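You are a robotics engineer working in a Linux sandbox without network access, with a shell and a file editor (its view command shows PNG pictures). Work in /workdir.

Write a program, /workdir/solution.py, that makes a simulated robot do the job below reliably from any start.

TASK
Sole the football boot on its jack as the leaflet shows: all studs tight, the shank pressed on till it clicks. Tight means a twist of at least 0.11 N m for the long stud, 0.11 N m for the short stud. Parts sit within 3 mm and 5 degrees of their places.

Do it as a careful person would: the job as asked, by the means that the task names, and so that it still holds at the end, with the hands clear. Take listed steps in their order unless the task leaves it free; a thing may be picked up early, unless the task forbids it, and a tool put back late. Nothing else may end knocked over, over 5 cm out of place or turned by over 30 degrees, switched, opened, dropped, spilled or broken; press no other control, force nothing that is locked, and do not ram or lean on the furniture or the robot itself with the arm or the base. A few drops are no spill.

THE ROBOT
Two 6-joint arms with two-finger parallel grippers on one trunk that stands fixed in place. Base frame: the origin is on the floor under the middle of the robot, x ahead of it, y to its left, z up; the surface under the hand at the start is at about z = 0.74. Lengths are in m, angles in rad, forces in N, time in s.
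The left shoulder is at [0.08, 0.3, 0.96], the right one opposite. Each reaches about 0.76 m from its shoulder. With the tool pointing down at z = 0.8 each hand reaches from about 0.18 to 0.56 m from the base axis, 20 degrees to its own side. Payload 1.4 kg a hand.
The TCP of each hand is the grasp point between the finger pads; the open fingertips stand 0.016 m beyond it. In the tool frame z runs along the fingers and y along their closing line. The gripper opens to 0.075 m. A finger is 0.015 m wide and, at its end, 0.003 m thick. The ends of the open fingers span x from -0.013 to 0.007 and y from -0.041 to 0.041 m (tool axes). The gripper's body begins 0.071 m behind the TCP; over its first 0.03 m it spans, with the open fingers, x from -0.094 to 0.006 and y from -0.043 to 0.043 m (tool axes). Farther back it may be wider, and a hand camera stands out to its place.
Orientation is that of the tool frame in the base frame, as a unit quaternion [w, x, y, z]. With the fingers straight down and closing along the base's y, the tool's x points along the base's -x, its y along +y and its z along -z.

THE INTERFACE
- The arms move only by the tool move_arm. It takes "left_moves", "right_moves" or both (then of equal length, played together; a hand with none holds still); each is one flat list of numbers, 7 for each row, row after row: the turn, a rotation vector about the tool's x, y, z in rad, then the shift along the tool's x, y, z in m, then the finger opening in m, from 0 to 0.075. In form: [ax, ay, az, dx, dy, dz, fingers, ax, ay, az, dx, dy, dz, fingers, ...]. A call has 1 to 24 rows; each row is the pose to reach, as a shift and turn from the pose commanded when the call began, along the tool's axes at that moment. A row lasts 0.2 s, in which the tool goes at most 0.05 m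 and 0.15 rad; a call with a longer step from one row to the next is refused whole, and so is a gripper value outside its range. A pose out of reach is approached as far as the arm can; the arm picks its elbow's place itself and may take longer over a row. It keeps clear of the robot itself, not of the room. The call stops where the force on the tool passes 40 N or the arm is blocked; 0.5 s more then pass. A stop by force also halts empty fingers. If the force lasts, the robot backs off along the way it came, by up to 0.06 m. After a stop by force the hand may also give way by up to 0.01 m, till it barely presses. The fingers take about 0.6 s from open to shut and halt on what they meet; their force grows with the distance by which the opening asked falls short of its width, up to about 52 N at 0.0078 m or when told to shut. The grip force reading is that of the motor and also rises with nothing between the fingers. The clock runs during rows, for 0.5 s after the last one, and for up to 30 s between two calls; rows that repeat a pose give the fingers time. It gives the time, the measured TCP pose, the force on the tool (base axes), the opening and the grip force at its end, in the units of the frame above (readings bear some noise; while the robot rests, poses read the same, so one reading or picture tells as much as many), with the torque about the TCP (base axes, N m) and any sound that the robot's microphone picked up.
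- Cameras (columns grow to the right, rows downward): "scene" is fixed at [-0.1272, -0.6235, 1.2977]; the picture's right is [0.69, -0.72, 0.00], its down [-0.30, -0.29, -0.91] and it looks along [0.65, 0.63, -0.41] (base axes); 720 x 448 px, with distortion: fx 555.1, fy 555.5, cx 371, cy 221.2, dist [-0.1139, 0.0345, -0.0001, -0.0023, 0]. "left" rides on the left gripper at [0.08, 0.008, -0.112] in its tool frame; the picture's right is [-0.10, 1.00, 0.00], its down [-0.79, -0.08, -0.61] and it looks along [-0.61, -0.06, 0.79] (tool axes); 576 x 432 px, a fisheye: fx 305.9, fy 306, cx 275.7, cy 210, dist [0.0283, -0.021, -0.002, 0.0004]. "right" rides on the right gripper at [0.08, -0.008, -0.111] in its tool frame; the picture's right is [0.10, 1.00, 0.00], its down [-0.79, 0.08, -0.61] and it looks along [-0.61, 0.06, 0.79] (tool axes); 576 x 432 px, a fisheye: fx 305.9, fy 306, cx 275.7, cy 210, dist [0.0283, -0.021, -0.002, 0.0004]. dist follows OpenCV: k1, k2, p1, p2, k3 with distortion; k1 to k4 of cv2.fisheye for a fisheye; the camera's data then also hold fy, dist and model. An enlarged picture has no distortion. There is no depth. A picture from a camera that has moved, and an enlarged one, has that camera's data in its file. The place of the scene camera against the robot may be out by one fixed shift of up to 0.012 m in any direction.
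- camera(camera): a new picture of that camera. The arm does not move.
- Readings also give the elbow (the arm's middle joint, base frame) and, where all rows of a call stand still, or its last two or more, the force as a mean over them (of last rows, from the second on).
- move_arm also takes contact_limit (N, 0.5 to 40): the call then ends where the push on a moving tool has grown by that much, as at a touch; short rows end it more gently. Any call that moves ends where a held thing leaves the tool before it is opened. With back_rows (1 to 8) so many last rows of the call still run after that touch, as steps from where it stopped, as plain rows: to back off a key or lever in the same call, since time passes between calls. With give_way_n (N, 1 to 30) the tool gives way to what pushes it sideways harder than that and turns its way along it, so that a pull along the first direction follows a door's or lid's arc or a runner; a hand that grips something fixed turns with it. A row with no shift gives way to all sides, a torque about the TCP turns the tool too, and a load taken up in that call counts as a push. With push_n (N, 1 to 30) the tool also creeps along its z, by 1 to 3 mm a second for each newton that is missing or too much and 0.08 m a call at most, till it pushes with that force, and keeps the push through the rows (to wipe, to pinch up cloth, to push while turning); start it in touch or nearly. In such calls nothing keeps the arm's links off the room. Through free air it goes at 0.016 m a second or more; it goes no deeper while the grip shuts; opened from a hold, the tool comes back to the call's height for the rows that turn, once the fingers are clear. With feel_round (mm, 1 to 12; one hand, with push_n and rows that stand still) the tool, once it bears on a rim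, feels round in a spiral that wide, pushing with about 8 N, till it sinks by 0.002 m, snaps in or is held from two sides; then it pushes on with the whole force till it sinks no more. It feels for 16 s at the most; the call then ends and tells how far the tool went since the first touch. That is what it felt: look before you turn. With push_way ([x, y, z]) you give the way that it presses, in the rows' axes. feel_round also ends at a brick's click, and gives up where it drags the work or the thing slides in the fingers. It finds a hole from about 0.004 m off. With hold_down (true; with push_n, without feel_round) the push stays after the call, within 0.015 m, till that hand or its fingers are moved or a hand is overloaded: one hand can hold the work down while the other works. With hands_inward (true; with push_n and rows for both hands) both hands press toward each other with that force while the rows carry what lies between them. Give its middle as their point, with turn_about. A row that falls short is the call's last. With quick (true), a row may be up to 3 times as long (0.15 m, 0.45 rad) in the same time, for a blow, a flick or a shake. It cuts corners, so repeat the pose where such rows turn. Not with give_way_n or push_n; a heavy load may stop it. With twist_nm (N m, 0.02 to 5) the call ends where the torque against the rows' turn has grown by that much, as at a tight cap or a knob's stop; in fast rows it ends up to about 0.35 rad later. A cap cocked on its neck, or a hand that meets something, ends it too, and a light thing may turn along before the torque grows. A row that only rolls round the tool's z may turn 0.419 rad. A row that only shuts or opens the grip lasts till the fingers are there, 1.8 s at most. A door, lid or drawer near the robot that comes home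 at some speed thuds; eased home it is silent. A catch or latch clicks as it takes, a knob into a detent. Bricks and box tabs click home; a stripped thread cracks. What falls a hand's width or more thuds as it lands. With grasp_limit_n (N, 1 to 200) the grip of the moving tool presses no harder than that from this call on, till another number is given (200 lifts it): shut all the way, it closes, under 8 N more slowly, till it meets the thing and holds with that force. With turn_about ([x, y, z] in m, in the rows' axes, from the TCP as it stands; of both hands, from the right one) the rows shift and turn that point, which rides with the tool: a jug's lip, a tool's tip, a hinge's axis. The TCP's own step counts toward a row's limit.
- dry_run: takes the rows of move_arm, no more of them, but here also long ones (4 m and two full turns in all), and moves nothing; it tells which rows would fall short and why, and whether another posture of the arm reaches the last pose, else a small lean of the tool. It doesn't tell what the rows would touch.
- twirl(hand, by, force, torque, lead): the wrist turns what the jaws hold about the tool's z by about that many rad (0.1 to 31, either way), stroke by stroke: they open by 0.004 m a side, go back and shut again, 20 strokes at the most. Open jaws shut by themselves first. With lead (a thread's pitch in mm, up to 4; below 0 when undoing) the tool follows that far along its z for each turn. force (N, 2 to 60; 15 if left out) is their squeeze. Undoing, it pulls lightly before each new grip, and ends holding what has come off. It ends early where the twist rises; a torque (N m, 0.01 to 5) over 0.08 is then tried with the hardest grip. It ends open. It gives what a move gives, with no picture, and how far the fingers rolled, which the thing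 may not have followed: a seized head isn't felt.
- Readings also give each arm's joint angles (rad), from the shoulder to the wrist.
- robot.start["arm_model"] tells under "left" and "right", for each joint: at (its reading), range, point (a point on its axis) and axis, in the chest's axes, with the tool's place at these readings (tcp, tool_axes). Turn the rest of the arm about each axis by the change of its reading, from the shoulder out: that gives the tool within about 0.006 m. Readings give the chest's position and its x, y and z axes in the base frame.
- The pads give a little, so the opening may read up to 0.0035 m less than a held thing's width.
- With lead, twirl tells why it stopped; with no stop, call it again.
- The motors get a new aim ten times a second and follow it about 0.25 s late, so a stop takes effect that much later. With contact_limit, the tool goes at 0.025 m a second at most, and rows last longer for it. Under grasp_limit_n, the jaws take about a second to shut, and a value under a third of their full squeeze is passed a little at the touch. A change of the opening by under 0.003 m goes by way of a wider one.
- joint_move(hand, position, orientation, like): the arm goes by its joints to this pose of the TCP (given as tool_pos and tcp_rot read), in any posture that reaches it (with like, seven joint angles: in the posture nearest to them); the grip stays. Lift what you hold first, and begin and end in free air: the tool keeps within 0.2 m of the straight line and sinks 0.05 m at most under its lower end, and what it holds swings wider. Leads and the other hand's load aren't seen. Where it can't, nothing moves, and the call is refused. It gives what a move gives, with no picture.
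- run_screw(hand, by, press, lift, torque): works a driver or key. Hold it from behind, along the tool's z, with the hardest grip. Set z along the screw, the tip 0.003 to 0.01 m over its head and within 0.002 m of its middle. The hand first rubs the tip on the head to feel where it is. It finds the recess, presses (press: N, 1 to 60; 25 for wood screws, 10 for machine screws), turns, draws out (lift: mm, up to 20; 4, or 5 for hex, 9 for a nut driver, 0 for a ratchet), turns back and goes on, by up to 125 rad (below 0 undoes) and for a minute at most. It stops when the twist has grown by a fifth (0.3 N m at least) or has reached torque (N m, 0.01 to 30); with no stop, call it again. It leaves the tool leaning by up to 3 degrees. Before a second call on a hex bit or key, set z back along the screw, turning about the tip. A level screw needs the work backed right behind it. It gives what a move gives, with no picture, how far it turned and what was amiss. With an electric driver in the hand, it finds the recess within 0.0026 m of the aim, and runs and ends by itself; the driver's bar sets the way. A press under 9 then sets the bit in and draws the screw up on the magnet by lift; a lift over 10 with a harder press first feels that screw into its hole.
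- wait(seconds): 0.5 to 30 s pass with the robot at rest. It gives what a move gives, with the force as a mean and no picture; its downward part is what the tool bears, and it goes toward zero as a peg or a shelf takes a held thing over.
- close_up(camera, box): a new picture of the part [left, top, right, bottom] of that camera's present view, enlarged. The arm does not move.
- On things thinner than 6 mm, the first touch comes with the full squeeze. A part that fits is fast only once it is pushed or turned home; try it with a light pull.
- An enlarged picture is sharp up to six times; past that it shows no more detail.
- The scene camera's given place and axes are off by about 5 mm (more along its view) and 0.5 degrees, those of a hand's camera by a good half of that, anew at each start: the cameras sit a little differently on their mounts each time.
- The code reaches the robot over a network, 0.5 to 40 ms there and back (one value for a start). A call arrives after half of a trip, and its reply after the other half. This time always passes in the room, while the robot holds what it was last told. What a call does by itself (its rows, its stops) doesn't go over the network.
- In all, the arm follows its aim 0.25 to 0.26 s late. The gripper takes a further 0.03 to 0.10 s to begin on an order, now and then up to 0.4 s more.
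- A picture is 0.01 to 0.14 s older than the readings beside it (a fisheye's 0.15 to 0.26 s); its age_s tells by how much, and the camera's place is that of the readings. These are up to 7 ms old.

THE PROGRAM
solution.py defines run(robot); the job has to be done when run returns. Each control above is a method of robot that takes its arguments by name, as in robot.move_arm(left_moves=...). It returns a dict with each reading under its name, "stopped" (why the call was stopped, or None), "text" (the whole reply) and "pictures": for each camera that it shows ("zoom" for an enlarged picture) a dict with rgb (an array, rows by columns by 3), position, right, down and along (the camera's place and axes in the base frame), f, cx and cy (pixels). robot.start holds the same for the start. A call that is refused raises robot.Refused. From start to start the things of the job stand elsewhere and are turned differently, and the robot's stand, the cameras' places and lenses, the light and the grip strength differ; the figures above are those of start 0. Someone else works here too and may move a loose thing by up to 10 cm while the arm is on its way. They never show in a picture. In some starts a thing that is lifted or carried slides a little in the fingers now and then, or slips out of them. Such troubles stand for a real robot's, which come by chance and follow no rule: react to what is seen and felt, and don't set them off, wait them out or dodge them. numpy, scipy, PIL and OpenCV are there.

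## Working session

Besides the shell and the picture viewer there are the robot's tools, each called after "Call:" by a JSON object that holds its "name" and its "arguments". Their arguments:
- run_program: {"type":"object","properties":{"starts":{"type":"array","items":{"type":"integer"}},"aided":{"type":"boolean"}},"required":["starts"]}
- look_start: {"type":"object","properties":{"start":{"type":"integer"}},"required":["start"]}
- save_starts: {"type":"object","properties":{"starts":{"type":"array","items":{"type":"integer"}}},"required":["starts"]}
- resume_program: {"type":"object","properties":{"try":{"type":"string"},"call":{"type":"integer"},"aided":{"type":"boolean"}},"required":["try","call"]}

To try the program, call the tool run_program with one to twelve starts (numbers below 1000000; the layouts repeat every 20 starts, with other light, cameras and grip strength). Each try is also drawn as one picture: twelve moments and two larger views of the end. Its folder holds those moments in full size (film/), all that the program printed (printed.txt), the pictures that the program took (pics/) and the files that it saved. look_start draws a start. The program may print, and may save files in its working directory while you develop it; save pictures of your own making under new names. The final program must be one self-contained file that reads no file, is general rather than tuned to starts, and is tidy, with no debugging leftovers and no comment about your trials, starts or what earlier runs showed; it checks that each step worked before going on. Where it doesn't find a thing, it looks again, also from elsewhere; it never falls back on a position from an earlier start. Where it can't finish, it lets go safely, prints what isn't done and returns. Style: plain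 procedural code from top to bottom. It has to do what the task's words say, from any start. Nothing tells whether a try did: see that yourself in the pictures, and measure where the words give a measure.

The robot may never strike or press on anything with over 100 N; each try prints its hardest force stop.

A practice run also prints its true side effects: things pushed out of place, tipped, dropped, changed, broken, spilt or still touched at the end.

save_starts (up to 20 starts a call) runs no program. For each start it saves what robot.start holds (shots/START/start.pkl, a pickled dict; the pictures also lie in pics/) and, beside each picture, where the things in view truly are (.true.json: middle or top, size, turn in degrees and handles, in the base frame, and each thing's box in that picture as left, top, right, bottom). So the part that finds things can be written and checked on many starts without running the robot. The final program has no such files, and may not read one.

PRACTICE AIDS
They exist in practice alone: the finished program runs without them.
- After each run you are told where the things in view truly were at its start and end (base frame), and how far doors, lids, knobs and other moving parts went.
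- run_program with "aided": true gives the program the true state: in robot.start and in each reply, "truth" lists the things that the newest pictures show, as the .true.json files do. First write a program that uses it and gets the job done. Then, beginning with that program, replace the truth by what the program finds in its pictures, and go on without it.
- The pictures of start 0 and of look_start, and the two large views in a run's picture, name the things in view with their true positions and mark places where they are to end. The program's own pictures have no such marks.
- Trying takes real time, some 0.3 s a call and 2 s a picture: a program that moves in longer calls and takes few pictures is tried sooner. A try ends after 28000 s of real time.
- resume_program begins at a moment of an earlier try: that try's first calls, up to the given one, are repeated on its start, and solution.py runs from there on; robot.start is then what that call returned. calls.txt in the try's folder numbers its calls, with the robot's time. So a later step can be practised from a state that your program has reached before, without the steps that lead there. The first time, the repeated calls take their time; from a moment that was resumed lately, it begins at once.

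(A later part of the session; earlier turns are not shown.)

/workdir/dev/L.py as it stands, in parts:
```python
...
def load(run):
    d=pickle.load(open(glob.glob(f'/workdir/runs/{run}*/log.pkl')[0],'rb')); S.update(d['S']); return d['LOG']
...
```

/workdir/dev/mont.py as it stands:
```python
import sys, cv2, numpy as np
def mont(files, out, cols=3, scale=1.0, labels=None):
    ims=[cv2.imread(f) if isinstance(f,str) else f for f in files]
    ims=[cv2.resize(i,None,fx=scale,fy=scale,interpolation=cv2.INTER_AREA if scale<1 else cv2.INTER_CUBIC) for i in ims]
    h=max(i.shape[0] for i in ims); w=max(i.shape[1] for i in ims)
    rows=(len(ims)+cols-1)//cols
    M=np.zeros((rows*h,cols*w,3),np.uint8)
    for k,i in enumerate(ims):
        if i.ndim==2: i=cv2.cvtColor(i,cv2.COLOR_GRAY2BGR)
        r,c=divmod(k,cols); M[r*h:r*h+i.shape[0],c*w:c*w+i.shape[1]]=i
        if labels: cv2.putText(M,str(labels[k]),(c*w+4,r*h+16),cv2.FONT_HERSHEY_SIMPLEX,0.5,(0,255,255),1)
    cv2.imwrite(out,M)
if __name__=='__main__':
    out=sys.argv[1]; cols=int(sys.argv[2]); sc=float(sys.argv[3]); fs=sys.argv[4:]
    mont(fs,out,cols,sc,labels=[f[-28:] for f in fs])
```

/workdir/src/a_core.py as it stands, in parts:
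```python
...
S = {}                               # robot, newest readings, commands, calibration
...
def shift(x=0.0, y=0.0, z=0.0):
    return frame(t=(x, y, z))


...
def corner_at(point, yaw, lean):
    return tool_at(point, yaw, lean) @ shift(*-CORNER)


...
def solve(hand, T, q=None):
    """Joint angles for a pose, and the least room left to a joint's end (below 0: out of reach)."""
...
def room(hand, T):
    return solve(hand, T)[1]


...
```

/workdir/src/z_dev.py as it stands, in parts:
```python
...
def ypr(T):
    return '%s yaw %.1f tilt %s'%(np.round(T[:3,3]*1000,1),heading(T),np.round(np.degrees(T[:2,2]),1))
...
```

Call:
{"name": "run_program", "arguments": {"starts": [20,21,38,30]}}

```text
start 20: the program ran to its end; ended at 139 s after 100 calls; force stops 0; side effects: none; picture: runs/031_start20/film.png
truly, at the start (base frame, m): sole plate middle [0.556, 0.372, 0.761], turned 24.0 degrees; long stud middle [0.414, -0.147, 0.76], turned -93.0 degrees; long stud middle [0.461, -0.2, 0.76], turned -93.0 degrees; short stud middle [0.417, -0.097, 0.758], turned -93.0 degrees; short stud middle [0.411, -0.197, 0.758], turned -93.0 degrees; short stud middle [0.467, -0.1, 0.758], turned -93.0 degrees; short stud middle [0.464, -0.15, 0.758], turned -93.0 degrees; shank middle [0.595, -0.109, 0.744], turned -58.0 degrees; stud holder middle [0.439, -0.149, 0.747], turned -93.0 degrees; plate rest middle [0.552, 0.373, 0.747], turned 24.0 degrees; football boot middle [0.538, 0.087, 0.833], turned -90.0 degrees; leaflet middle [0.788, -0.168, 0.873], turned -91.0 degrees
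truly, at the end (base frame, m): sole plate middle [0.536, 0.087, 0.909], turned -90.0 degrees; long stud middle [0.414, -0.147, 0.76], turned -93.0 degrees; long stud middle [0.461, -0.2, 0.76], turned -93.0 degrees; short stud middle [0.417, -0.097, 0.758], turned -93.0 degrees; short stud middle [0.411, -0.197, 0.758], turned -93.0 degrees; short stud middle [0.467, -0.1, 0.758], turned -93.0 degrees; short stud middle [0.464, -0.15, 0.758], turned -93.0 degrees; shank middle [0.544, 0.118, 0.913], turned -90.0 degrees; plate rest middle [0.552, 0.373, 0.747], turned 24.0 degrees; stud holder middle [0.439, -0.149, 0.747], turned -93.0 degrees; football boot middle [0.538, 0.087, 0.833], turned -90.0 degrees
12] 0.91
 plate on boot [0.9 0.4 0.5] [-0.04 -0.08 -0.11] 0.99
== checkpoint donesoleplate call 42 t 51.8 real 103
 locate holder_outline [ 437.  -156.5  747.3] yaw 89.0 tilt [2.5 2. ] 0.76 1.0 0.0005260426495329663
 stock [('red', [0.461, -0.207]), ('silver', [0.462, -0.157]), ('silver', [0.463, -0.107]), ('silver', [0.411, -0.206]), ('red', [0.412, -0.156]), ('silver', [0.413, -0.106])]
== checkpoint donelongstuds call 45 t 57.9 real 110
 locate shank_outline [ 589.8 -115.3  740.9] yaw 123.9 tilt [1.6 1.5] 0.84 1.0 0.0013262816131790615
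 shank right [ 589.8 -115.3  740.9] yaw 123.9 tilt [1.6 1.5] [(-90, 0, 42), (-90, 0, 30), (-90, 0, 35), (-90, 0, 48)]
   miss [  3.4   4.2 -33.5 -18.5   5.2   1.5]
   miss [  3.2  -2.3  -4.   -2.   -0.  -11.9]
   miss [ 1.2  0.3 -0.  -3.7 -2.9 -7.6]
   miss [ 0.8  0.6  1.5  6.6 -0.7  9.4]
  down [ 1.5  0.5 -0.2  6.6 -0.7  9.4]
  on closing [ 0.3 -0.3  0.4] [-0.13  0.39 -1.34] 0.069
== checkpoint shankright call 59 t 76.9 real 141
 spot [380. 180. 748.] yaw -75.0 tilt [0. 0.] 1
 locate shank_outline [379.2 190.  748.5] yaw 103.6 tilt [-0.6 -0.7] 0.88 1.0 0.0018075494062267776
 shank left [379.2 190.  748.5] yaw 103.6 tilt [-0.6 -0.7] [(-90, 0, 30), (180, 20, 30), (180, 20, 35), (-90, 0, 35)]
   miss [ -0.4  -3.2 -29.    6.8  -1.8   9.1]
   miss [-2.1 -2.1 -4.6 -4.4  9.8 -2.8]
   miss [-0.7  0.2 -1.7  0.8 -3.3  6.8]
  down [-0.1  1.1  1.   1.6 -5.1  4.8]
  on closing [-0.9 -0.8 -0.2] [-0.15  0.34 -0.33] 0.0687
== checkpoint shankleft call 80 t 111.8 real 192
  shank [-0.9  0.3 41. ] yaw -0.1 tilt [-0.4 -0.2] 1.0 in hand [-0.1  0.3  1.8] [ 0.46 -0.16  0.36]
   miss [  0.3  -0.5 -30.9   7.5   2.6   2.2]
  shank [-3.7  2.  10.3] yaw -0.0 tilt [0.  1.1] 1.0 in hand [-0.1  0.4  1.7] [ 0.62 -0.22  0.23]
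   miss [ -1.9  -3.5  -0.2  -0.7 -20.5   0.9]
  shank [ 0.2 -0.7  8.9] yaw 0.0 tilt [0. 0.] 1.0 in hand [-0.1  0.4  1.7] [ 0.49 -0.19  0.27]
   miss [ 0.8  0.3  1.1 -0.1 -0.4  0.1]
  shank [-0.2  0.8  9.4] yaw -0.4 tilt [0.1 0.3] 1.0 in hand [-0.1  0.2  1.8] [ 0.44 -0.26  0.19]
   miss [-0.7 -0.1  0.5 -2.4 -5.8  7.9]
== checkpoint pegs call 89 t 123.7 real 218
l t=127.8 err [-0.4  0.6  5.3] lag [  2   6  11 -15   5   4] F [2.6, -1.5, 3.8] T [0.0, 0.23, 0.0] w 0.0687 51.7 heard: snap
  pressed 2 True
  pegs [np.float64(1.0), np.float64(1.0), np.float64(0.0), np.float64(0.0), np.float64(0.0)]
== checkpoint doneshank call 98 t 133.1 real 241
The plate lies on the boot, all studs are tight, and the shank has clicked on.
real time 246

start 21: the program ran to its end; ended at 115 s after 89 calls; force stops 0; side effects: none; picture: runs/031_start21/film.png
truly, at the start (base frame, m): sole plate middle [0.463, 0.355, 0.761], turned 0.0 degrees; long stud middle [0.485, -0.196, 0.76], turned -88.0 degrees; long stud middle [0.537, -0.244, 0.76], turned -88.0 degrees; short stud middle [0.483, -0.146, 0.758], turned -88.0 degrees; short stud middle [0.487, -0.246, 0.758], turned -88.0 degrees; short stud middle [0.533, -0.144, 0.758], turned -88.0 degrees; short stud middle [0.535, -0.194, 0.758], turned -88.0 degrees; shank middle [0.63, -0.087, 0.744], turned -96.0 degrees; plate rest middle [0.46, 0.358, 0.747], turned 0.0 degrees; stud holder middle [0.51, -0.195, 0.747], turned -88.0 degrees; football boot middle [0.538, 0.087, 0.833], turned -90.0 degrees; leaflet middle [0.803, -0.137, 0.873], turned -82.0 degrees
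truly, at the end (base frame, m): sole plate middle [0.388, 0.222, 0.757], turned -6.0 degrees; long stud middle [0.485, -0.196, 0.76], turned -88.0 degrees; long stud middle [0.537, -0.244, 0.76], turned -88.0 degrees; short stud middle [0.483, -0.146, 0.758], turned -88.0 degrees; short stud middle [0.487, -0.246, 0.758], turned -88.0 degrees; short stud middle [0.533, -0.144, 0.758], turned -88.0 degrees; short stud middle [0.535, -0.194, 0.758], turned -88.0 degrees; shank middle [0.63, -0.087, 0.744], turned -96.0 degrees; plate rest middle [0.46, 0.358, 0.747], turned 0.0 degrees; stud holder middle [0.51, -0.195, 0.747], turned -88.0 degrees; football boot middle [0.538, 0.087, 0.833], turned -90.0 degrees
 9.1  -8.6   2.1   4.5 -17.8  -9.8]
 plate on boot [2.5 4.3 8.5] [1.1  0.5  0.09] 0.92
   miss [-4.   2.5  0.4 -9.1 19.2 -0.4]
 plate on boot [-1.3 -1.4  9.9] [-0.15 -0.3   0.05] 0.92
   miss [ 1.4 -1.4 -0.8  5.2 -2.6 -1.2]
 plate on boot [ 0.6 -1.4  1.9] [-0.72 -0.21 -0.27] 0.91
   miss [  1.6   0.4   7.3   4.  -12.6   4. ]
l t=70.2 err [-2.2 -4.3 12.2] lag [ -2  13  18 -14  22  -6] F [-2.2, 0.4, -1.3] T [0.11, -0.03, -0.02] w 0.0569 59.0 left hand out of reach, approached as far as the arm can: row 2 (row 2: joint 4 at its end (1 is at the shoulder); short by 0.013 m and 0.035 rad)
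 plate on boot [-0.3 -3.3 18.7] [-0.87  0.03 -0.15] 0.93
   miss [  2.5   0.   -9.7  -0.1 -15.3   2.2]
 plate on boot [ 6.1 -8.4  8.6] [-0.81 -0.22 -0.22] 0.93
   miss [  8.1   6.2   0.5   4.2 -14.2   3.2]
l t=74.1 err [-10.1 -11.3  18.6] lag [ -20  307 -549  273   16  -28] F [0.4, 0.2, -0.8] T [0.03, 0.0, -0.06] w 0.0569 58.4 left hand out of reach, approached as far as the arm can: row 2 (row 2: joint 4 at its end (1 is at the shoulder); short by 0.005 m and 0.017 rad)
 plate on boot [ 6.6  6.5 35.8] [1.79 0.   0.09] 0.92
   miss [ -8.3   7.5 -26.2  -0.6  31.2  -0.4]
 plate on boot [-5.9 -6.3  6. ] [-0.31 -0.23  0.23] 0.93
   miss [ 6.6 -6.1  2.6  3.8 -5.2 -4.4]
 plate on boot [ 0.7 -0.8  2.8] [-0.77  0.01  0.02] 0.92
   miss [  1.1   0.5   6.3  -0.1 -13.4  -0.8]
 plate on boot [-1.1 -0.2  6.3] [-0.07 -0.2   0.13] 0.91
   miss [ 0.5 -1.3  2.7  3.3 -1.  -2.5]
 plate on boot [ 0.4 -1.1  6.5] [-0.39  0.08  0.2 ] 0.91
   miss [ 1.3  0.3  2.5 -1.5 -6.7 -3.7]
 plate on boot [-0.9 -2.1 13.2] [ 0.5  -0.41  0.04] 0.92
   miss [ 2.  -0.8 -4.1  7.   8.9 -0.6]
l t=89.1 err [-5.4  4.8  1. ] lag [  18  272 -550  279   37    7] F [4.3, -1.2, -0.7] T [0.04, 0.06, -0.01] w 0.0569 58.9 left hand out of reach, approached as far as the arm can: row 2 (row 2: joint 4 at its end (1 is at the shoulder); short by 0.007 m and 0.017 rad)
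 plate on boot [ 0.3  3.4 23.7] [ 1.21 -0.53  0.08] 0.92
   miss [ -4.6   1.  -14.    8.8  21.2  -1.1]
 plate on boot [-6.6 -5.8  6.8] [-0.76 -0.19 -0.14] 0.93
   miss [  5.7  -6.6   1.8   3.5 -13.4   1.6]
l t=92.7 err [-12.8   7.2  -6.8] lag [  14  296 -625  285   18   21] F [5.3, 0.4, -1.1] T [0.03, 0.05, -0.02] w 0.0569 58.5 left hand out of reach, approached as far as the arm can: row 2 (row 2: joint 4 at its end (1 is at the shoulder); short by 0.014 m and 0.035 rad)
Not done: sole plate, long studs, shank (the plate does not go over the sockets).
real time 238

start 38: the program ran to its end; ended at 146 s after 108 calls; force stops 0; side effects: none; picture: runs/031_start38/film.png
truly, at the start (base frame, m): sole plate middle [0.501, 0.406, 0.761], turned 25.0 degrees; long stud middle [0.453, -0.229, 0.76], turned -68.0 degrees; long stud middle [0.518, -0.257, 0.76], turned -68.0 degrees; short stud middle [0.435, -0.183, 0.758], turned -68.0 degrees; short stud middle [0.472, -0.276, 0.758], turned -68.0 degrees; short stud middle [0.481, -0.164, 0.758], turned -68.0 degrees; short stud middle [0.5, -0.211, 0.758], turned -68.0 degrees; shank middle [0.66, -0.106, 0.744], turned -102.0 degrees; stud holder middle [0.477, -0.22, 0.747], turned -68.0 degrees; plate rest middle [0.497, 0.407, 0.747], turned 25.0 degrees; football boot middle [0.538, 0.087, 0.833], turned -90.0 degrees
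truly, at the end (base frame, m): sole plate middle [0.536, 0.087, 0.909], turned -90.0 degrees; long stud middle [0.453, -0.229, 0.76], turned -68.0 degrees; long stud middle [0.518, -0.257, 0.76], turned -68.0 degrees; short stud middle [0.435, -0.183, 0.758], turned -68.0 degrees; short stud middle [0.472, -0.276, 0.758], turned -68.0 degrees; short stud middle [0.481, -0.164, 0.758], turned -68.0 degrees; short stud middle [0.5, -0.211, 0.758], turned -68.0 degrees; shank middle [0.544, 0.117, 0.913], turned -90.0 degrees; stud holder middle [0.477, -0.22, 0.747], turned -68.0 degrees; plate rest middle [0.497, 0.407, 0.747], turned 25.0 degrees; football boot middle [0.538, 0.087, 0.833], turned -90.0 degrees
120.7 749.1] yaw 34.2 tilt [-0.7 -0.4] [(-90, 0, 30), (0, -30, 30), (0, -30, 35), (-90, 0, 35)]
   miss [ -5.   -2.3 -29.9   7.4  33.8  -8.6]
   miss [ 2.   1.9 -5.7  7.8  2.7 20.1]
   miss [ 0.1 -0.3  0.2  0.5  2.9 -7.9]
  down [-0.   0.1  0.3  1.4  4.6 -8.2]
  on closing [-0.1 -0.2 -0.1] [ 0.03 -0.05  0.03] 0.0687
== checkpoint shankleft call 73 t 98.7 real 171
  shank [-1.1 -2.2 36.6] yaw -0.8 tilt [-0.3  1.7] 0.99 in hand [-0.   0.2  0.3] [ 0.02 -0.17 -0.38]
   miss [  2.3  -1.1 -26.3   5.6 -29.3  14.6]
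  shank [-0.5  0.5  9. ] yaw -0.9 tilt [-0.  1.] 1.0 in hand [-0.   0.1  0.3] [-0.03 -0.34 -0.85]
   miss [ -0.8  -0.6   1.3   0.5 -17.3  15. ]
  shank [-0.8  0.3 12.6] yaw -0.2 tilt [-0.2 -0.4] 1.0 in hand [-0.1  0.2  0.3] [ 0.17 -0.44 -1.11]
   miss [-0.4 -0.6 -2.3  1.4  7.8  2.5]
  shank [ 1.2 -0.5 11.6] yaw 0.4 tilt [ 0.1 -0.1] 0.97 in hand [0.1 0.1 0.3] [ 0.25 -0.1  -0.41]
   miss [ 0.2  1.6 -1.  -1.8  2.2 -6.3]
  shank [-0.6 -1.4  9.7] yaw 3.9 tilt [ 2.8 -1.9] 0.9 in hand [ 0.4 -0.8  1. ] [2.32 2.35 3.33]
   miss [  1.5  -0.    1.2 -49.8  32.9 -68.4]
  shank [-0.1  0.8 10.3] yaw -2.2 tilt [-1.6  1.7] 1.0 in hand [ 0.  -0.   0.4] [-0.06 -0.04 -0.2 ]
   miss [ -1.1  -0.5   0.2  29.1 -26.5  40.3]
  shank [ 1.  -2.  11.2] yaw 4.1 tilt [ 2.6 -2.5] 0.81 in hand [ 0.4 -1.3  1.4] [3.16 3.15 4.42]
   miss [  2.3   1.5  -0.5 -45.4  44.  -72.4]
  shank [-0.3 -0.2 10.1] yaw -2.7 tilt [-2.   2.4] 1.0 in hand [ 0.2 -0.   0.4] [-0.01  0.27  0.46]
   miss [ -0.1  -0.6   0.2  37.5 -39.   48.3]
  shank [-0.4  0.  10. ] yaw -3.7 tilt [-2.5  2.4] 1.0 in hand [0.  0.1 0.3] [ 0.01 -0.21 -0.57]
   miss [ -0.2  -0.9   0.3  46.1 -37.5  66.3]
  shank [-6.   3.1 14.3] yaw 0.7 tilt [ 0.7 -0.1] 1.0 in hand [ 0.  -0.   0.4] [ 0.01 -0.27 -0.67]
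   miss [ -2.9  -5.8  -3.7 -13.5   1.6 -12.2]
  shank [-1.3  1.  15.1] yaw -0.3 tilt [ 0.1 -0.1] 0.99 in hand [-0.1  0.1  0.3] [ 0.04 -0.26 -0.7 ]
   miss [-0.9 -1.2 -4.5 -4.   2.5  5.6]
  shank [ 0.4 -0.1 11. ] yaw 0.2 tilt [-0.1 -0.1] 0.96 in hand [-0.   0.1  0.3] [ 0.11 -0.2  -0.65]
   miss [ 0.1  0.5 -0.4  1.4  2.  -4.2]
== checkpoint pegs call 97 t 130.7 real 239
l t=134.8 err [0.9 3.8 4.9] lag [  5   1  17 -20  -8   5] F [5.1, -2.5, 1.2] T [0.2, 0.06, 0.11] w 0.0687 50.4 heard: snap
  pressed 2 True
  pegs [np.float64(1.0), np.float64(1.0), np.float64(0.0), np.float64(0.0), np.float64(0.0)]
== checkpoint doneshank call 106 t 140.1 real 260
The plate lies on the boot, all studs are tight, and the shank has clicked on.
real time 266

start 30: the program ran to its end; ended at 140 s after 103 calls; force stops 0; side effects: none; picture: runs/031_start30/film.png
truly, at the start (base frame, m): sole plate middle [0.592, 0.406, 0.761], turned -31.0 degrees; long stud middle [0.484, -0.163, 0.76], turned -104.0 degrees; long stud middle [0.521, -0.223, 0.76], turned -104.0 degrees; short stud middle [0.495, -0.114, 0.758], turned -104.0 degrees; short stud middle [0.472, -0.212, 0.758], turned -104.0 degrees; short stud middle [0.544, -0.126, 0.758], turned -104.0 degrees; short stud middle [0.532, -0.175, 0.758], turned -104.0 degrees; shank middle [0.606, -0.135, 0.744], turned -91.0 degrees; stud holder middle [0.508, -0.169, 0.747], turned -104.0 degrees; football boot middle [0.538, 0.087, 0.833], turned -90.0 degrees; plate rest middle [0.59, 0.41, 0.747], turned -31.0 degrees; leaflet middle [0.758, -0.114, 0.873], turned -87.0 degrees
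truly, at the end (base frame, m): sole plate middle [0.536, 0.087, 0.909], turned -90.0 degrees; long stud middle [0.484, -0.163, 0.76], turned -104.0 degrees; long stud middle [0.521, -0.223, 0.76], turned -104.0 degrees; short stud middle [0.495, -0.114, 0.758], turned -104.0 degrees; short stud middle [0.472, -0.212, 0.758], turned -104.0 degrees; short stud middle [0.544, -0.126, 0.758], turned -104.0 degrees; short stud middle [0.532, -0.175, 0.758], turned -104.0 degrees; shank middle [0.544, 0.117, 0.913], turned -90.0 degrees; football boot middle [0.538, 0.087, 0.833], turned -90.0 degrees; stud holder middle [0.508, -0.169, 0.747], turned -104.0 degrees; plate rest middle [0.59, 0.41, 0.747], turned -31.0 degrees
ed', [0.488, -0.162]), ('silver', [0.497, -0.113])]
== checkpoint donelongstuds call 43 t 53.7 real 103
 locate shank_outline [ 606.3 -135.2  747.1] yaw 93.2 tilt [0.3 1. ] 0.81 1.0 0.0016583723015263323
 shank right [ 606.3 -135.2  747.1] yaw 93.2 tilt [0.3 1. ] [(-90, 0, 30), (-90, 0, 35), (-90, 0, 42), (0, -40, 35)]
   miss [  1.1   2.8 -29.4 -22.7  -2.5 -18.5]
   miss [-2.2  1.6 -5.9  2.6 14.9 -1.8]
   miss [ 0.4 -0.7  1.2 -1.6  4.4  0. ]
  down [-0.4 -1.3 -1.3 -3.6  4.3 -0.5]
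  on closing [ 1.5  0.1 -0. ] [-0.01  0.05 -0.35] 0.0687
== checkpoint shankright call 55 t 69.2 real 129
 spot [380. 120. 748.] yaw -75.0 tilt [0. 0.] 0.8602423890816311
 locate shank_outline [378.4 111.4 754.5] yaw 105.8 tilt [-0.6  1.1] 0.87 0.98 0.0020291497274642074
 shank left [378.4 111.4 754.5] yaw 105.8 tilt [-0.6  1.1] [(-90, 0, 30), (180, 0, 30), (180, 10, 30), (180, 0, 35)]
   miss [  3.   -3.3 -31.4 -44.8 -11.9  -6.1]
   miss [ -3.9   4.2  -8.6  -0.8  20.2 -10. ]
   miss [ 0.4 -0.5 -3.6  5.4 -7.4  5.8]
   miss [ 1.   0.9 -1.1  4.3  4.9  5.4]
   miss [-0.9 -0.4 -0.4 -5.  -5.1 -5.3]
  down [-0.5  0.5  0.8 -4.2 -7.  -7.2]
  on closing [-0.7  0.  -0.1] [-0.02  0.1   0.19] 0.0686
== checkpoint shankleft call 79 t 107.0 real 186
  shank [-1.4 -0.8 42.1] yaw -1.0 tilt [0.1 0.7] 1.0 in hand [-0.1 -0.3  1.3] [ 0.47 -0.43 -0.62]
   miss [  1.1  -3.2 -31.6  -0.3 -11.4  19.9]
  shank [-3.9  2.6 13.1] yaw 0.4 tilt [0.9 1. ] 0.97 in hand [-0.2 -0.4  1.3] [ 0.36 -0.49 -0.66]
   miss [ -2.6  -4.   -2.5 -14.1 -17.8  -3.7]
  shank [-1.4 -1.2 12.9] yaw 0.2 tilt [-0.   0.1] 1.0 in hand [-0.2 -0.5  1.4] [ 0.23 -0.5  -0.71]
   miss [ 1.1 -1.3 -2.3  0.8 -1.7 -2.2]
  shank [ 0.4  0.9 14.2] yaw 0.1 tilt [-0.1  0.1] 0.89 in hand [-0.1 -0.5  1.4] [ 0.02 -0.39 -0.4 ]
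   miss [-1.1 -0.  -4.   2.8 -2.3 -0.3]
  shank [-0.5 -1.5  8.2] yaw -0.1 tilt [-0.1  0. ] 0.97 in hand [-0.2 -0.6  1.4] [ 0.11 -0.57 -0.91]
   miss [ 1.4 -0.3  2.1  1.   0.8  2.8]
  shank [-1.1  0.1 10. ] yaw 0.3 tilt [0.1 0.1] 0.99 in hand [-0.2 -0.5  1.4] [ 0.21 -0.45 -0.6 ]
   miss [-0.3 -0.8  0.5 -2.4 -0.3 -2.8]
== checkpoint pegs call 92 t 124.5 real 223
l t=128.6 err [0.2 2.  5.3] lag [  4   2  19 -22   1   6] F [2.9, -0.2, 5.3] T [-0.07, 0.21, -0.1] w 0.0686 49.8 heard: snap
  pressed 2 True
  pegs [np.float64(1.0), np.float64(1.0), np.float64(0.0), np.float64(0.0), np.float64(0.0)]
== checkpoint doneshank call 101 t 134.2 real 247
The plate lies on the boot, all studs are tight, and the shank has clicked on.
real time 252
```

```bash
cd /workdir/dev; grep -n -v "plate on boot" ../runs/031_start21/printed.txt | head -30 | cut -c1-200; cat > k11.py <<'E'
from L import *
for run in ('031_start20','031_start21','031_start38','031_start30','027_start2','027_start3','027_start4','030_start23'):
    d=pickle.load(open(f'/workdir/runs/{run}/cp_seen.pkl','rb')); S.update(d); W=S['boot']['left']
    print(run,ypr(W),np.round(S['chest'][:3,3],3),np.round(S['arm']['left']['point'][0],3))
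    for lean in (30,35,40,45,50,55):
        g=corner_at((-0.033, 0.008, -0.004), 4.6, lean)
        print('   ',lean,[round(room('left',W@shift(z=z)@g),2) for z in (0,.01,.03,.05)],np.round(solve('left',W@shift(z=.01)@g)[0],2))
print(np.array(S['arm']['left']['range']))
E
python k11.py | head -40; python k11.py | tail -8
```

```text
1:fingers left [ 3.5  0.7 -0.2] 0.9
2:fingers right [4.5 1.1 1.2] 1.0
3:== checkpoint seen call 11 t 10.0 real 24
4: locate plate_outline [456.6 354.  757.9] yaw 0.6 tilt [ 3.2 -0.1] 0.54 1.0 0.0006953088453975938
5:   miss [  6.1  -1.1 -47.  -11.7 -11.    0.1]
6:   miss [ -0.6  -0.5 -15.6  -4.3  15.1   1.9]
7:   miss [ 1.3  0.8  1.5  4.8 -7.2 -2. ]
8:   miss [-0.3  0.9  0.7  1.  -1.3  1.5]
9:  on closing [ 0.2 -0.9  0. ] [-0.09 -0.03  0.08] 0.0569
10:== checkpoint plateheld call 24 t 26.6 real 52
12: locate plate_outline [557.5  90.8 961.3] yaw -91.2 tilt [-3.6 -1.4] 0.58 0.92 0.0003353504318190386
13:   miss [-27.8  -3.6 -37.7  -7.8  81.   -7.8]
15: locate plate_outline [478.2  42.4 946.8] yaw -101.0 tilt [ 4.2 -1. ] 0.5 0.15 0.0006841763492610525
16:   miss [ 21.5  -5.2   2.2   5.  -22.2   6.4]
18:   miss [  0.9   0.8   3.5 -11.2  -5.3   3.2]
20:   miss [ 1.6  0.4  3.3  3.9 -7.8  3.1]
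22:   miss [-0.2  0.5  4.1 -0.5 -6.1 -2.8]
23:l t=45.9 err [-5.1  8.4  0.8] lag [   6 -268  553 -339  -26    6] F [3.4, -1.0, -2.7] T [0.04, 0.09, 0.02] w 0.0569 59.1 left hand out of reach, approached as far as the arm can: row 2 (row 2: join
25:   miss [-10.3  -0.3 -22.4  -2.8  22.2   2.1]
27:   miss [  9.9 -10.4   2.2   4.4 -12.1  -9.6]
29:   miss [-2.7  2.9  2.3 -3.3  9.1  2.2]
31:   miss [ 3.7 -0.8  0.2 -3.8 -9.4  0.6]
33:   miss [  1.7   1.3   8.1   4.2 -13.9   3.8]
34:l t=58.1 err [-5.8  4.2  3.3] lag [  5 -32  81 -75  -2   4] F [2.7, -1.5, -1.3] T [0.06, 0.1, 0.01] w 0.0569 58.3 left hand out of reach, approached as far as the arm can: row 2 (row 2: joint 4 at 
36:   miss [ -7.6  -1.  -22.    0.5  21.8   4.7]
38:   miss [  9.1  -8.6   2.1   4.5 -17.8  -9.8]
40:   miss [-4.   2.5  0.4 -9.1 19.2 -0.4]
42:   miss [ 1.4 -1.4 -0.8  5.2 -2.6 -1.2]
44:   miss [  1.6   0.4   7.3   4.  -12.6   4. ]
45:l t=70.2 err [-2.2 -4.3 12.2] lag [ -2  13  18 -14  22  -6] F [-2.2, 0.4, -1.3] T [0.11, -0.03, -0.02] w 0.0569 59.0 left hand out of reach, approached as far as the arm can: row 2 (row 2: joint 4 
031_start20 [540.2  87.4 908.6] yaw -89.2 tilt [-0.4 -0.5] [-0.   -0.    0.96] [ 0.06   0.3   -0.041]
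    30 [np.float64(0.2), np.float64(0.14), np.float64(-0.03), np.float64(-0.08)] [ 0.27  1.    0.54  1.39  1.1  -1.16]
    35 [np.float64(0.3), np.float64(0.25), np.float64(0.13), np.float64(-0.03)] [ 0.24  0.92  0.71  1.28  1.01 -1.17]
    40 [np.float64(0.39), np.float64(0.34), np.float64(0.25), np.float64(0.12)] [ 0.21  0.87  0.84  1.19  0.92 -1.18]
    45 [np.float64(0.47), np.float64(0.43), np.float64(0.34), np.float64(0.24)] [ 0.18  0.83  0.94  1.11  0.83 -1.19]
    50 [np.float64(0.54), np.float64(0.5), np.float64(0.42), np.float64(0.33)] [ 0.15  0.8   1.02  1.03  0.74 -1.2 ]
    55 [np.float64(0.61), np.float64(0.58), np.float64(0.5), np.float64(0.42)] [ 0.13  0.78  1.1   0.96  0.65 -1.2 ]
031_start21 [533.5  89.3 897.2] yaw -89.6 tilt [ 3.1 -0. ] [ 0.   -0.    0.96] [ 0.06   0.3   -0.041]
    30 [np.float64(0.14), np.float64(0.06), np.float64(-0.05), np.float64(-0.11)] [ 0.26  1.07  0.44  1.48  1.07 -1.17]
    35 [np.float64(0.24), np.float64(0.19), np.float64(0.03), np.float64(-0.05)] [ 0.23  0.98  0.65  1.35  0.98 -1.18]
    40 [np.float64(0.33), np.float64(0.28), np.float64(0.17), np.float64(-0.0)] [ 0.2   0.92  0.79  1.25  0.9  -1.2 ]
    45 [np.float64(0.41), np.float64(0.37), np.float64(0.27), np.float64(0.15)] [ 0.17  0.88  0.89  1.17  0.81 -1.21]
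    50 [np.float64(0.48), np.float64(0.44), np.float64(0.35), np.float64(0.26)] [ 0.15  0.84  0.98  1.09  0.72 -1.21]
    55 [np.float64(0.55), np.float64(0.52), np.float64(0.44), np.float64(0.34)] [ 0.12  0.82  1.06  1.02  0.64 -1.22]
031_start38 [537.7  88.9 906.7] yaw -87.4 tilt [1.3 0.2] [-0.   -0.    0.96] [ 0.06   0.3   -0.041]
    30 [np.float64(0.21), np.float64(0.15), np.float64(-0.03), np.float64(-0.08)] [ 0.26  0.99  0.57  1.39  1.08 -1.13]
    35 [np.float64(0.32), np.float64(0.27), np.float64(0.15), np.float64(-0.02)] [ 0.23  0.91  0.74  1.27  0.99 -1.14]
    40 [np.float64(0.41), np.float64(0.36), np.float64(0.26), np.float64(0.14)] [ 0.2   0.85  0.87  1.17  0.91 -1.15]
    45 [np.float64(0.49), np.float64(0.45), np.float64(0.36), np.float64(0.26)] [ 0.18  0.81  0.97  1.09  0.82 -1.15]
    50 [np.float64(0.57), np.float64(0.53), np.float64(0.45), np.float64(0.36)] [ 0.15  0.78  1.06  1.    0.73 -1.16]
    55 [np.float64(0.61), np.float64(0.61), np.float64(0.54), np.float64(0.46)] [ 0.12  0.76  1.14  0.92  0.65 -1.15]
031_start30 [537.8  86.2 916.1] yaw -87.0 tilt [0.6 2.8] [ 0.   -0.    0.96] [ 0.06   0.3   -0.041]
    30 [np.float64(0.26), np.float64(0.2), np.float64(0.04), np.float64(-0.06)] [ 0.25  0.94  0.64  1.34  1.04 -1.12]
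    35 [np.float64(0.36), np.float64(0.31), np.float64(0.2), np.float64(0.03)] [ 0.22  0.87  0.8   1.23  0.95 -1.13]
    40 [np.float64(0.45), np.float64(0.4), np.float64(0.31), np.float64(0.2)] [ 0.19  0.82  0.92  1.13  0.87 -1.14]
    45 [np.float64(0.53), np.float64(0.49), np.float64(0.4), np.float64(0.31)] [ 0.17  0.78  1.02  1.05  0.78 -1.14]
    50 [np.float64(0.62), np.float64(0.58), np.float64(0.5), np.float64(0.41)] [ 0.14  0.75  1.11  0.96  0.69 -1.14]
    55 [np.float64(0.57), np.float64(0.57), np.float64(0.57), np.float64(0.5)] [ 0.11  0.73  1.19  0.87  0.61 -1.13]
027_start2 [537.9  80.4 916.9] yaw -89.8 tilt [-0.4  2.4] [ 0.   -0.    0.96] [ 0.06   0.3   -0.041]
    30 [np.float64(0.22), np.float64(0.16), np.float64(-0.02), np.float64(-0.07)] [ 0.27  0.97  0.57  1.38  1.04 -1.16]
    35 [np.float64(0.32), np.float64(0.27), np.float64(0.15), np.float64(-0.02)] [ 0.24  0.9   0.73  1.27  0.96 -1.18]
    40 [np.float64(0.4), np.float64(0.36), np.float64(0.26), np.float64(0.14)] [ 0.21  0.85  0.85  1.18  0.87 -1.19]
    45 [np.float64(0.48), np.float64(0.44), np.float64(0.35), np.float64(0.25)] [ 0.18  0.81  0.95  1.1   0.78 -1.19]
    50 [np.float64(0.56), np.float64(0.52), np.float64(0.43), np.float64(0.34)] [ 0.15  0.79  1.04  1.02  0.69 -1.2 ]
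    55 [np.float64(0.57), np.float64(0.57), np.float64(0.52), np.float64(0.43)] [ 0.13  0.77  1.11  0.94  0.6  -1.19]
027_start3 [538.8  88.3 905. ] yaw -91.0 tilt [-0.7 -1.9] [0.   0.   0.96] [ 0.06   0.3   -0.041]
    30 [np.float64(0.17), np.float64(0.1), np.float64(-0.04), np.float64(-0.11)] [ 0.28  1.03  0.49  1.43  1.11 -1.19]
    35 [np.float64(0.27), np.float64(0.22), np.float64(0.08), np.float64(-0.04)] [ 0.25  0.94  0.67  1.32  1.03 -1.21]
    40 [np.float64(0.35), np.float64(0.3), np.float64(0.2), np.float64(0.05)] [ 0.22  0.89  0.79  1.23  0.94 -1.22]
    45 [np.float64(0.42), np.float64(0.38), np.float64(0.29), np.float64(0.18)] [ 0.19  0.85  0.89  1.16  0.85 -1.23]
    55 [np.float64(0.54), np.float64(0.5), np.float64(0.42), np.float64(0.34)] [ 0.13  0.82  1.03  1.03  0.68 -1.26]
[[-2.58309  3.01942]
 [-1.53589  2.05949]
 [ 0.       0.     ]
 [ 0.03491  3.05433]
 [-1.53589  1.53589]
 [ 0.03491  3.10669]
 [-2.05949  2.05949]]
```

```bash
cd /workdir; wc -l src/*.py; cat build.sh; ls dev runs | head -150
```

```text
  288 src/a_core.py
  380 src/b_cam.py
   38 src/c_boot.py
   67 src/d_plate.py
   52 src/e_holder.py
   31 src/f_stud.py
   25 src/g_shank.py
  143 src/h_way.py
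   93 src/i_plate.py
  261 src/j_stud.py
  155 src/k_shank.py
   62 src/m_run.py
   41 src/z_dev.py
 1636 total
#!/bin/bash
cat src/[a-y]_*.py src/z_dev.py "$@" > solution.py
dev:
L.py
a1.py
a2.py
a3.py
a4.py
a5.py
a6.py
a7.py
a8.py
e1.py
e10.py
e11.py
e12.py
e13.py
e13h.py
e14.py
e15.py
e16.py
e16h.py
e17.py
e18.py
e19.py
e2.py
e20.py
e21.py
e3.py
e4.py
e5.py
e6.py
e6h.py
e7.py
e8.py
e9.py
ed.py
f1.py
f2.py
g1.py
g2.py
g3.py
h1.py
h2.py
h3.py
h4.py
h5.py
h6.py
h7.py
h8.py
k1.py
k10.py
k11.py
k2.py
k3.py
k4.py
k5.py
k6.py
k7.py
k8.py
k9.py
kin.py
lib0.py
ls.py
m1.png
m2.png
mont.py
off.py
pk.py
plate.pkl
s1.py
s2.py
s3.py
s4.py
s5.py
s6.py
sh.py
show.py
t1.py
t2.py
t3.py
t4.py
t5.py
vis0.py

runs:
002_start8
003_start0
004_start0
005_start0
006_start0
007_start0
008_start0
009_start0
010_start0
011_start0
012_start0
013_start0
014_start0
015_start0
016_start0
017_start0
018_start0
019_start0
020_start0
021_start0
022_start0
023_start0
024_start0
025_start1
025_start2
025_start3
025_start4
025_start5
025_start6
025_start7
025_start9
026_start0
026_start2
026_start3
026_start4
027_start0
027_start2
027_start3
027_start4
028_start20
028_start21
028_start23
028_start38
029_start20
030_start20
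030_start21
030_start23
030_start38
031_start20
031_start21
031_start30
031_start38
```

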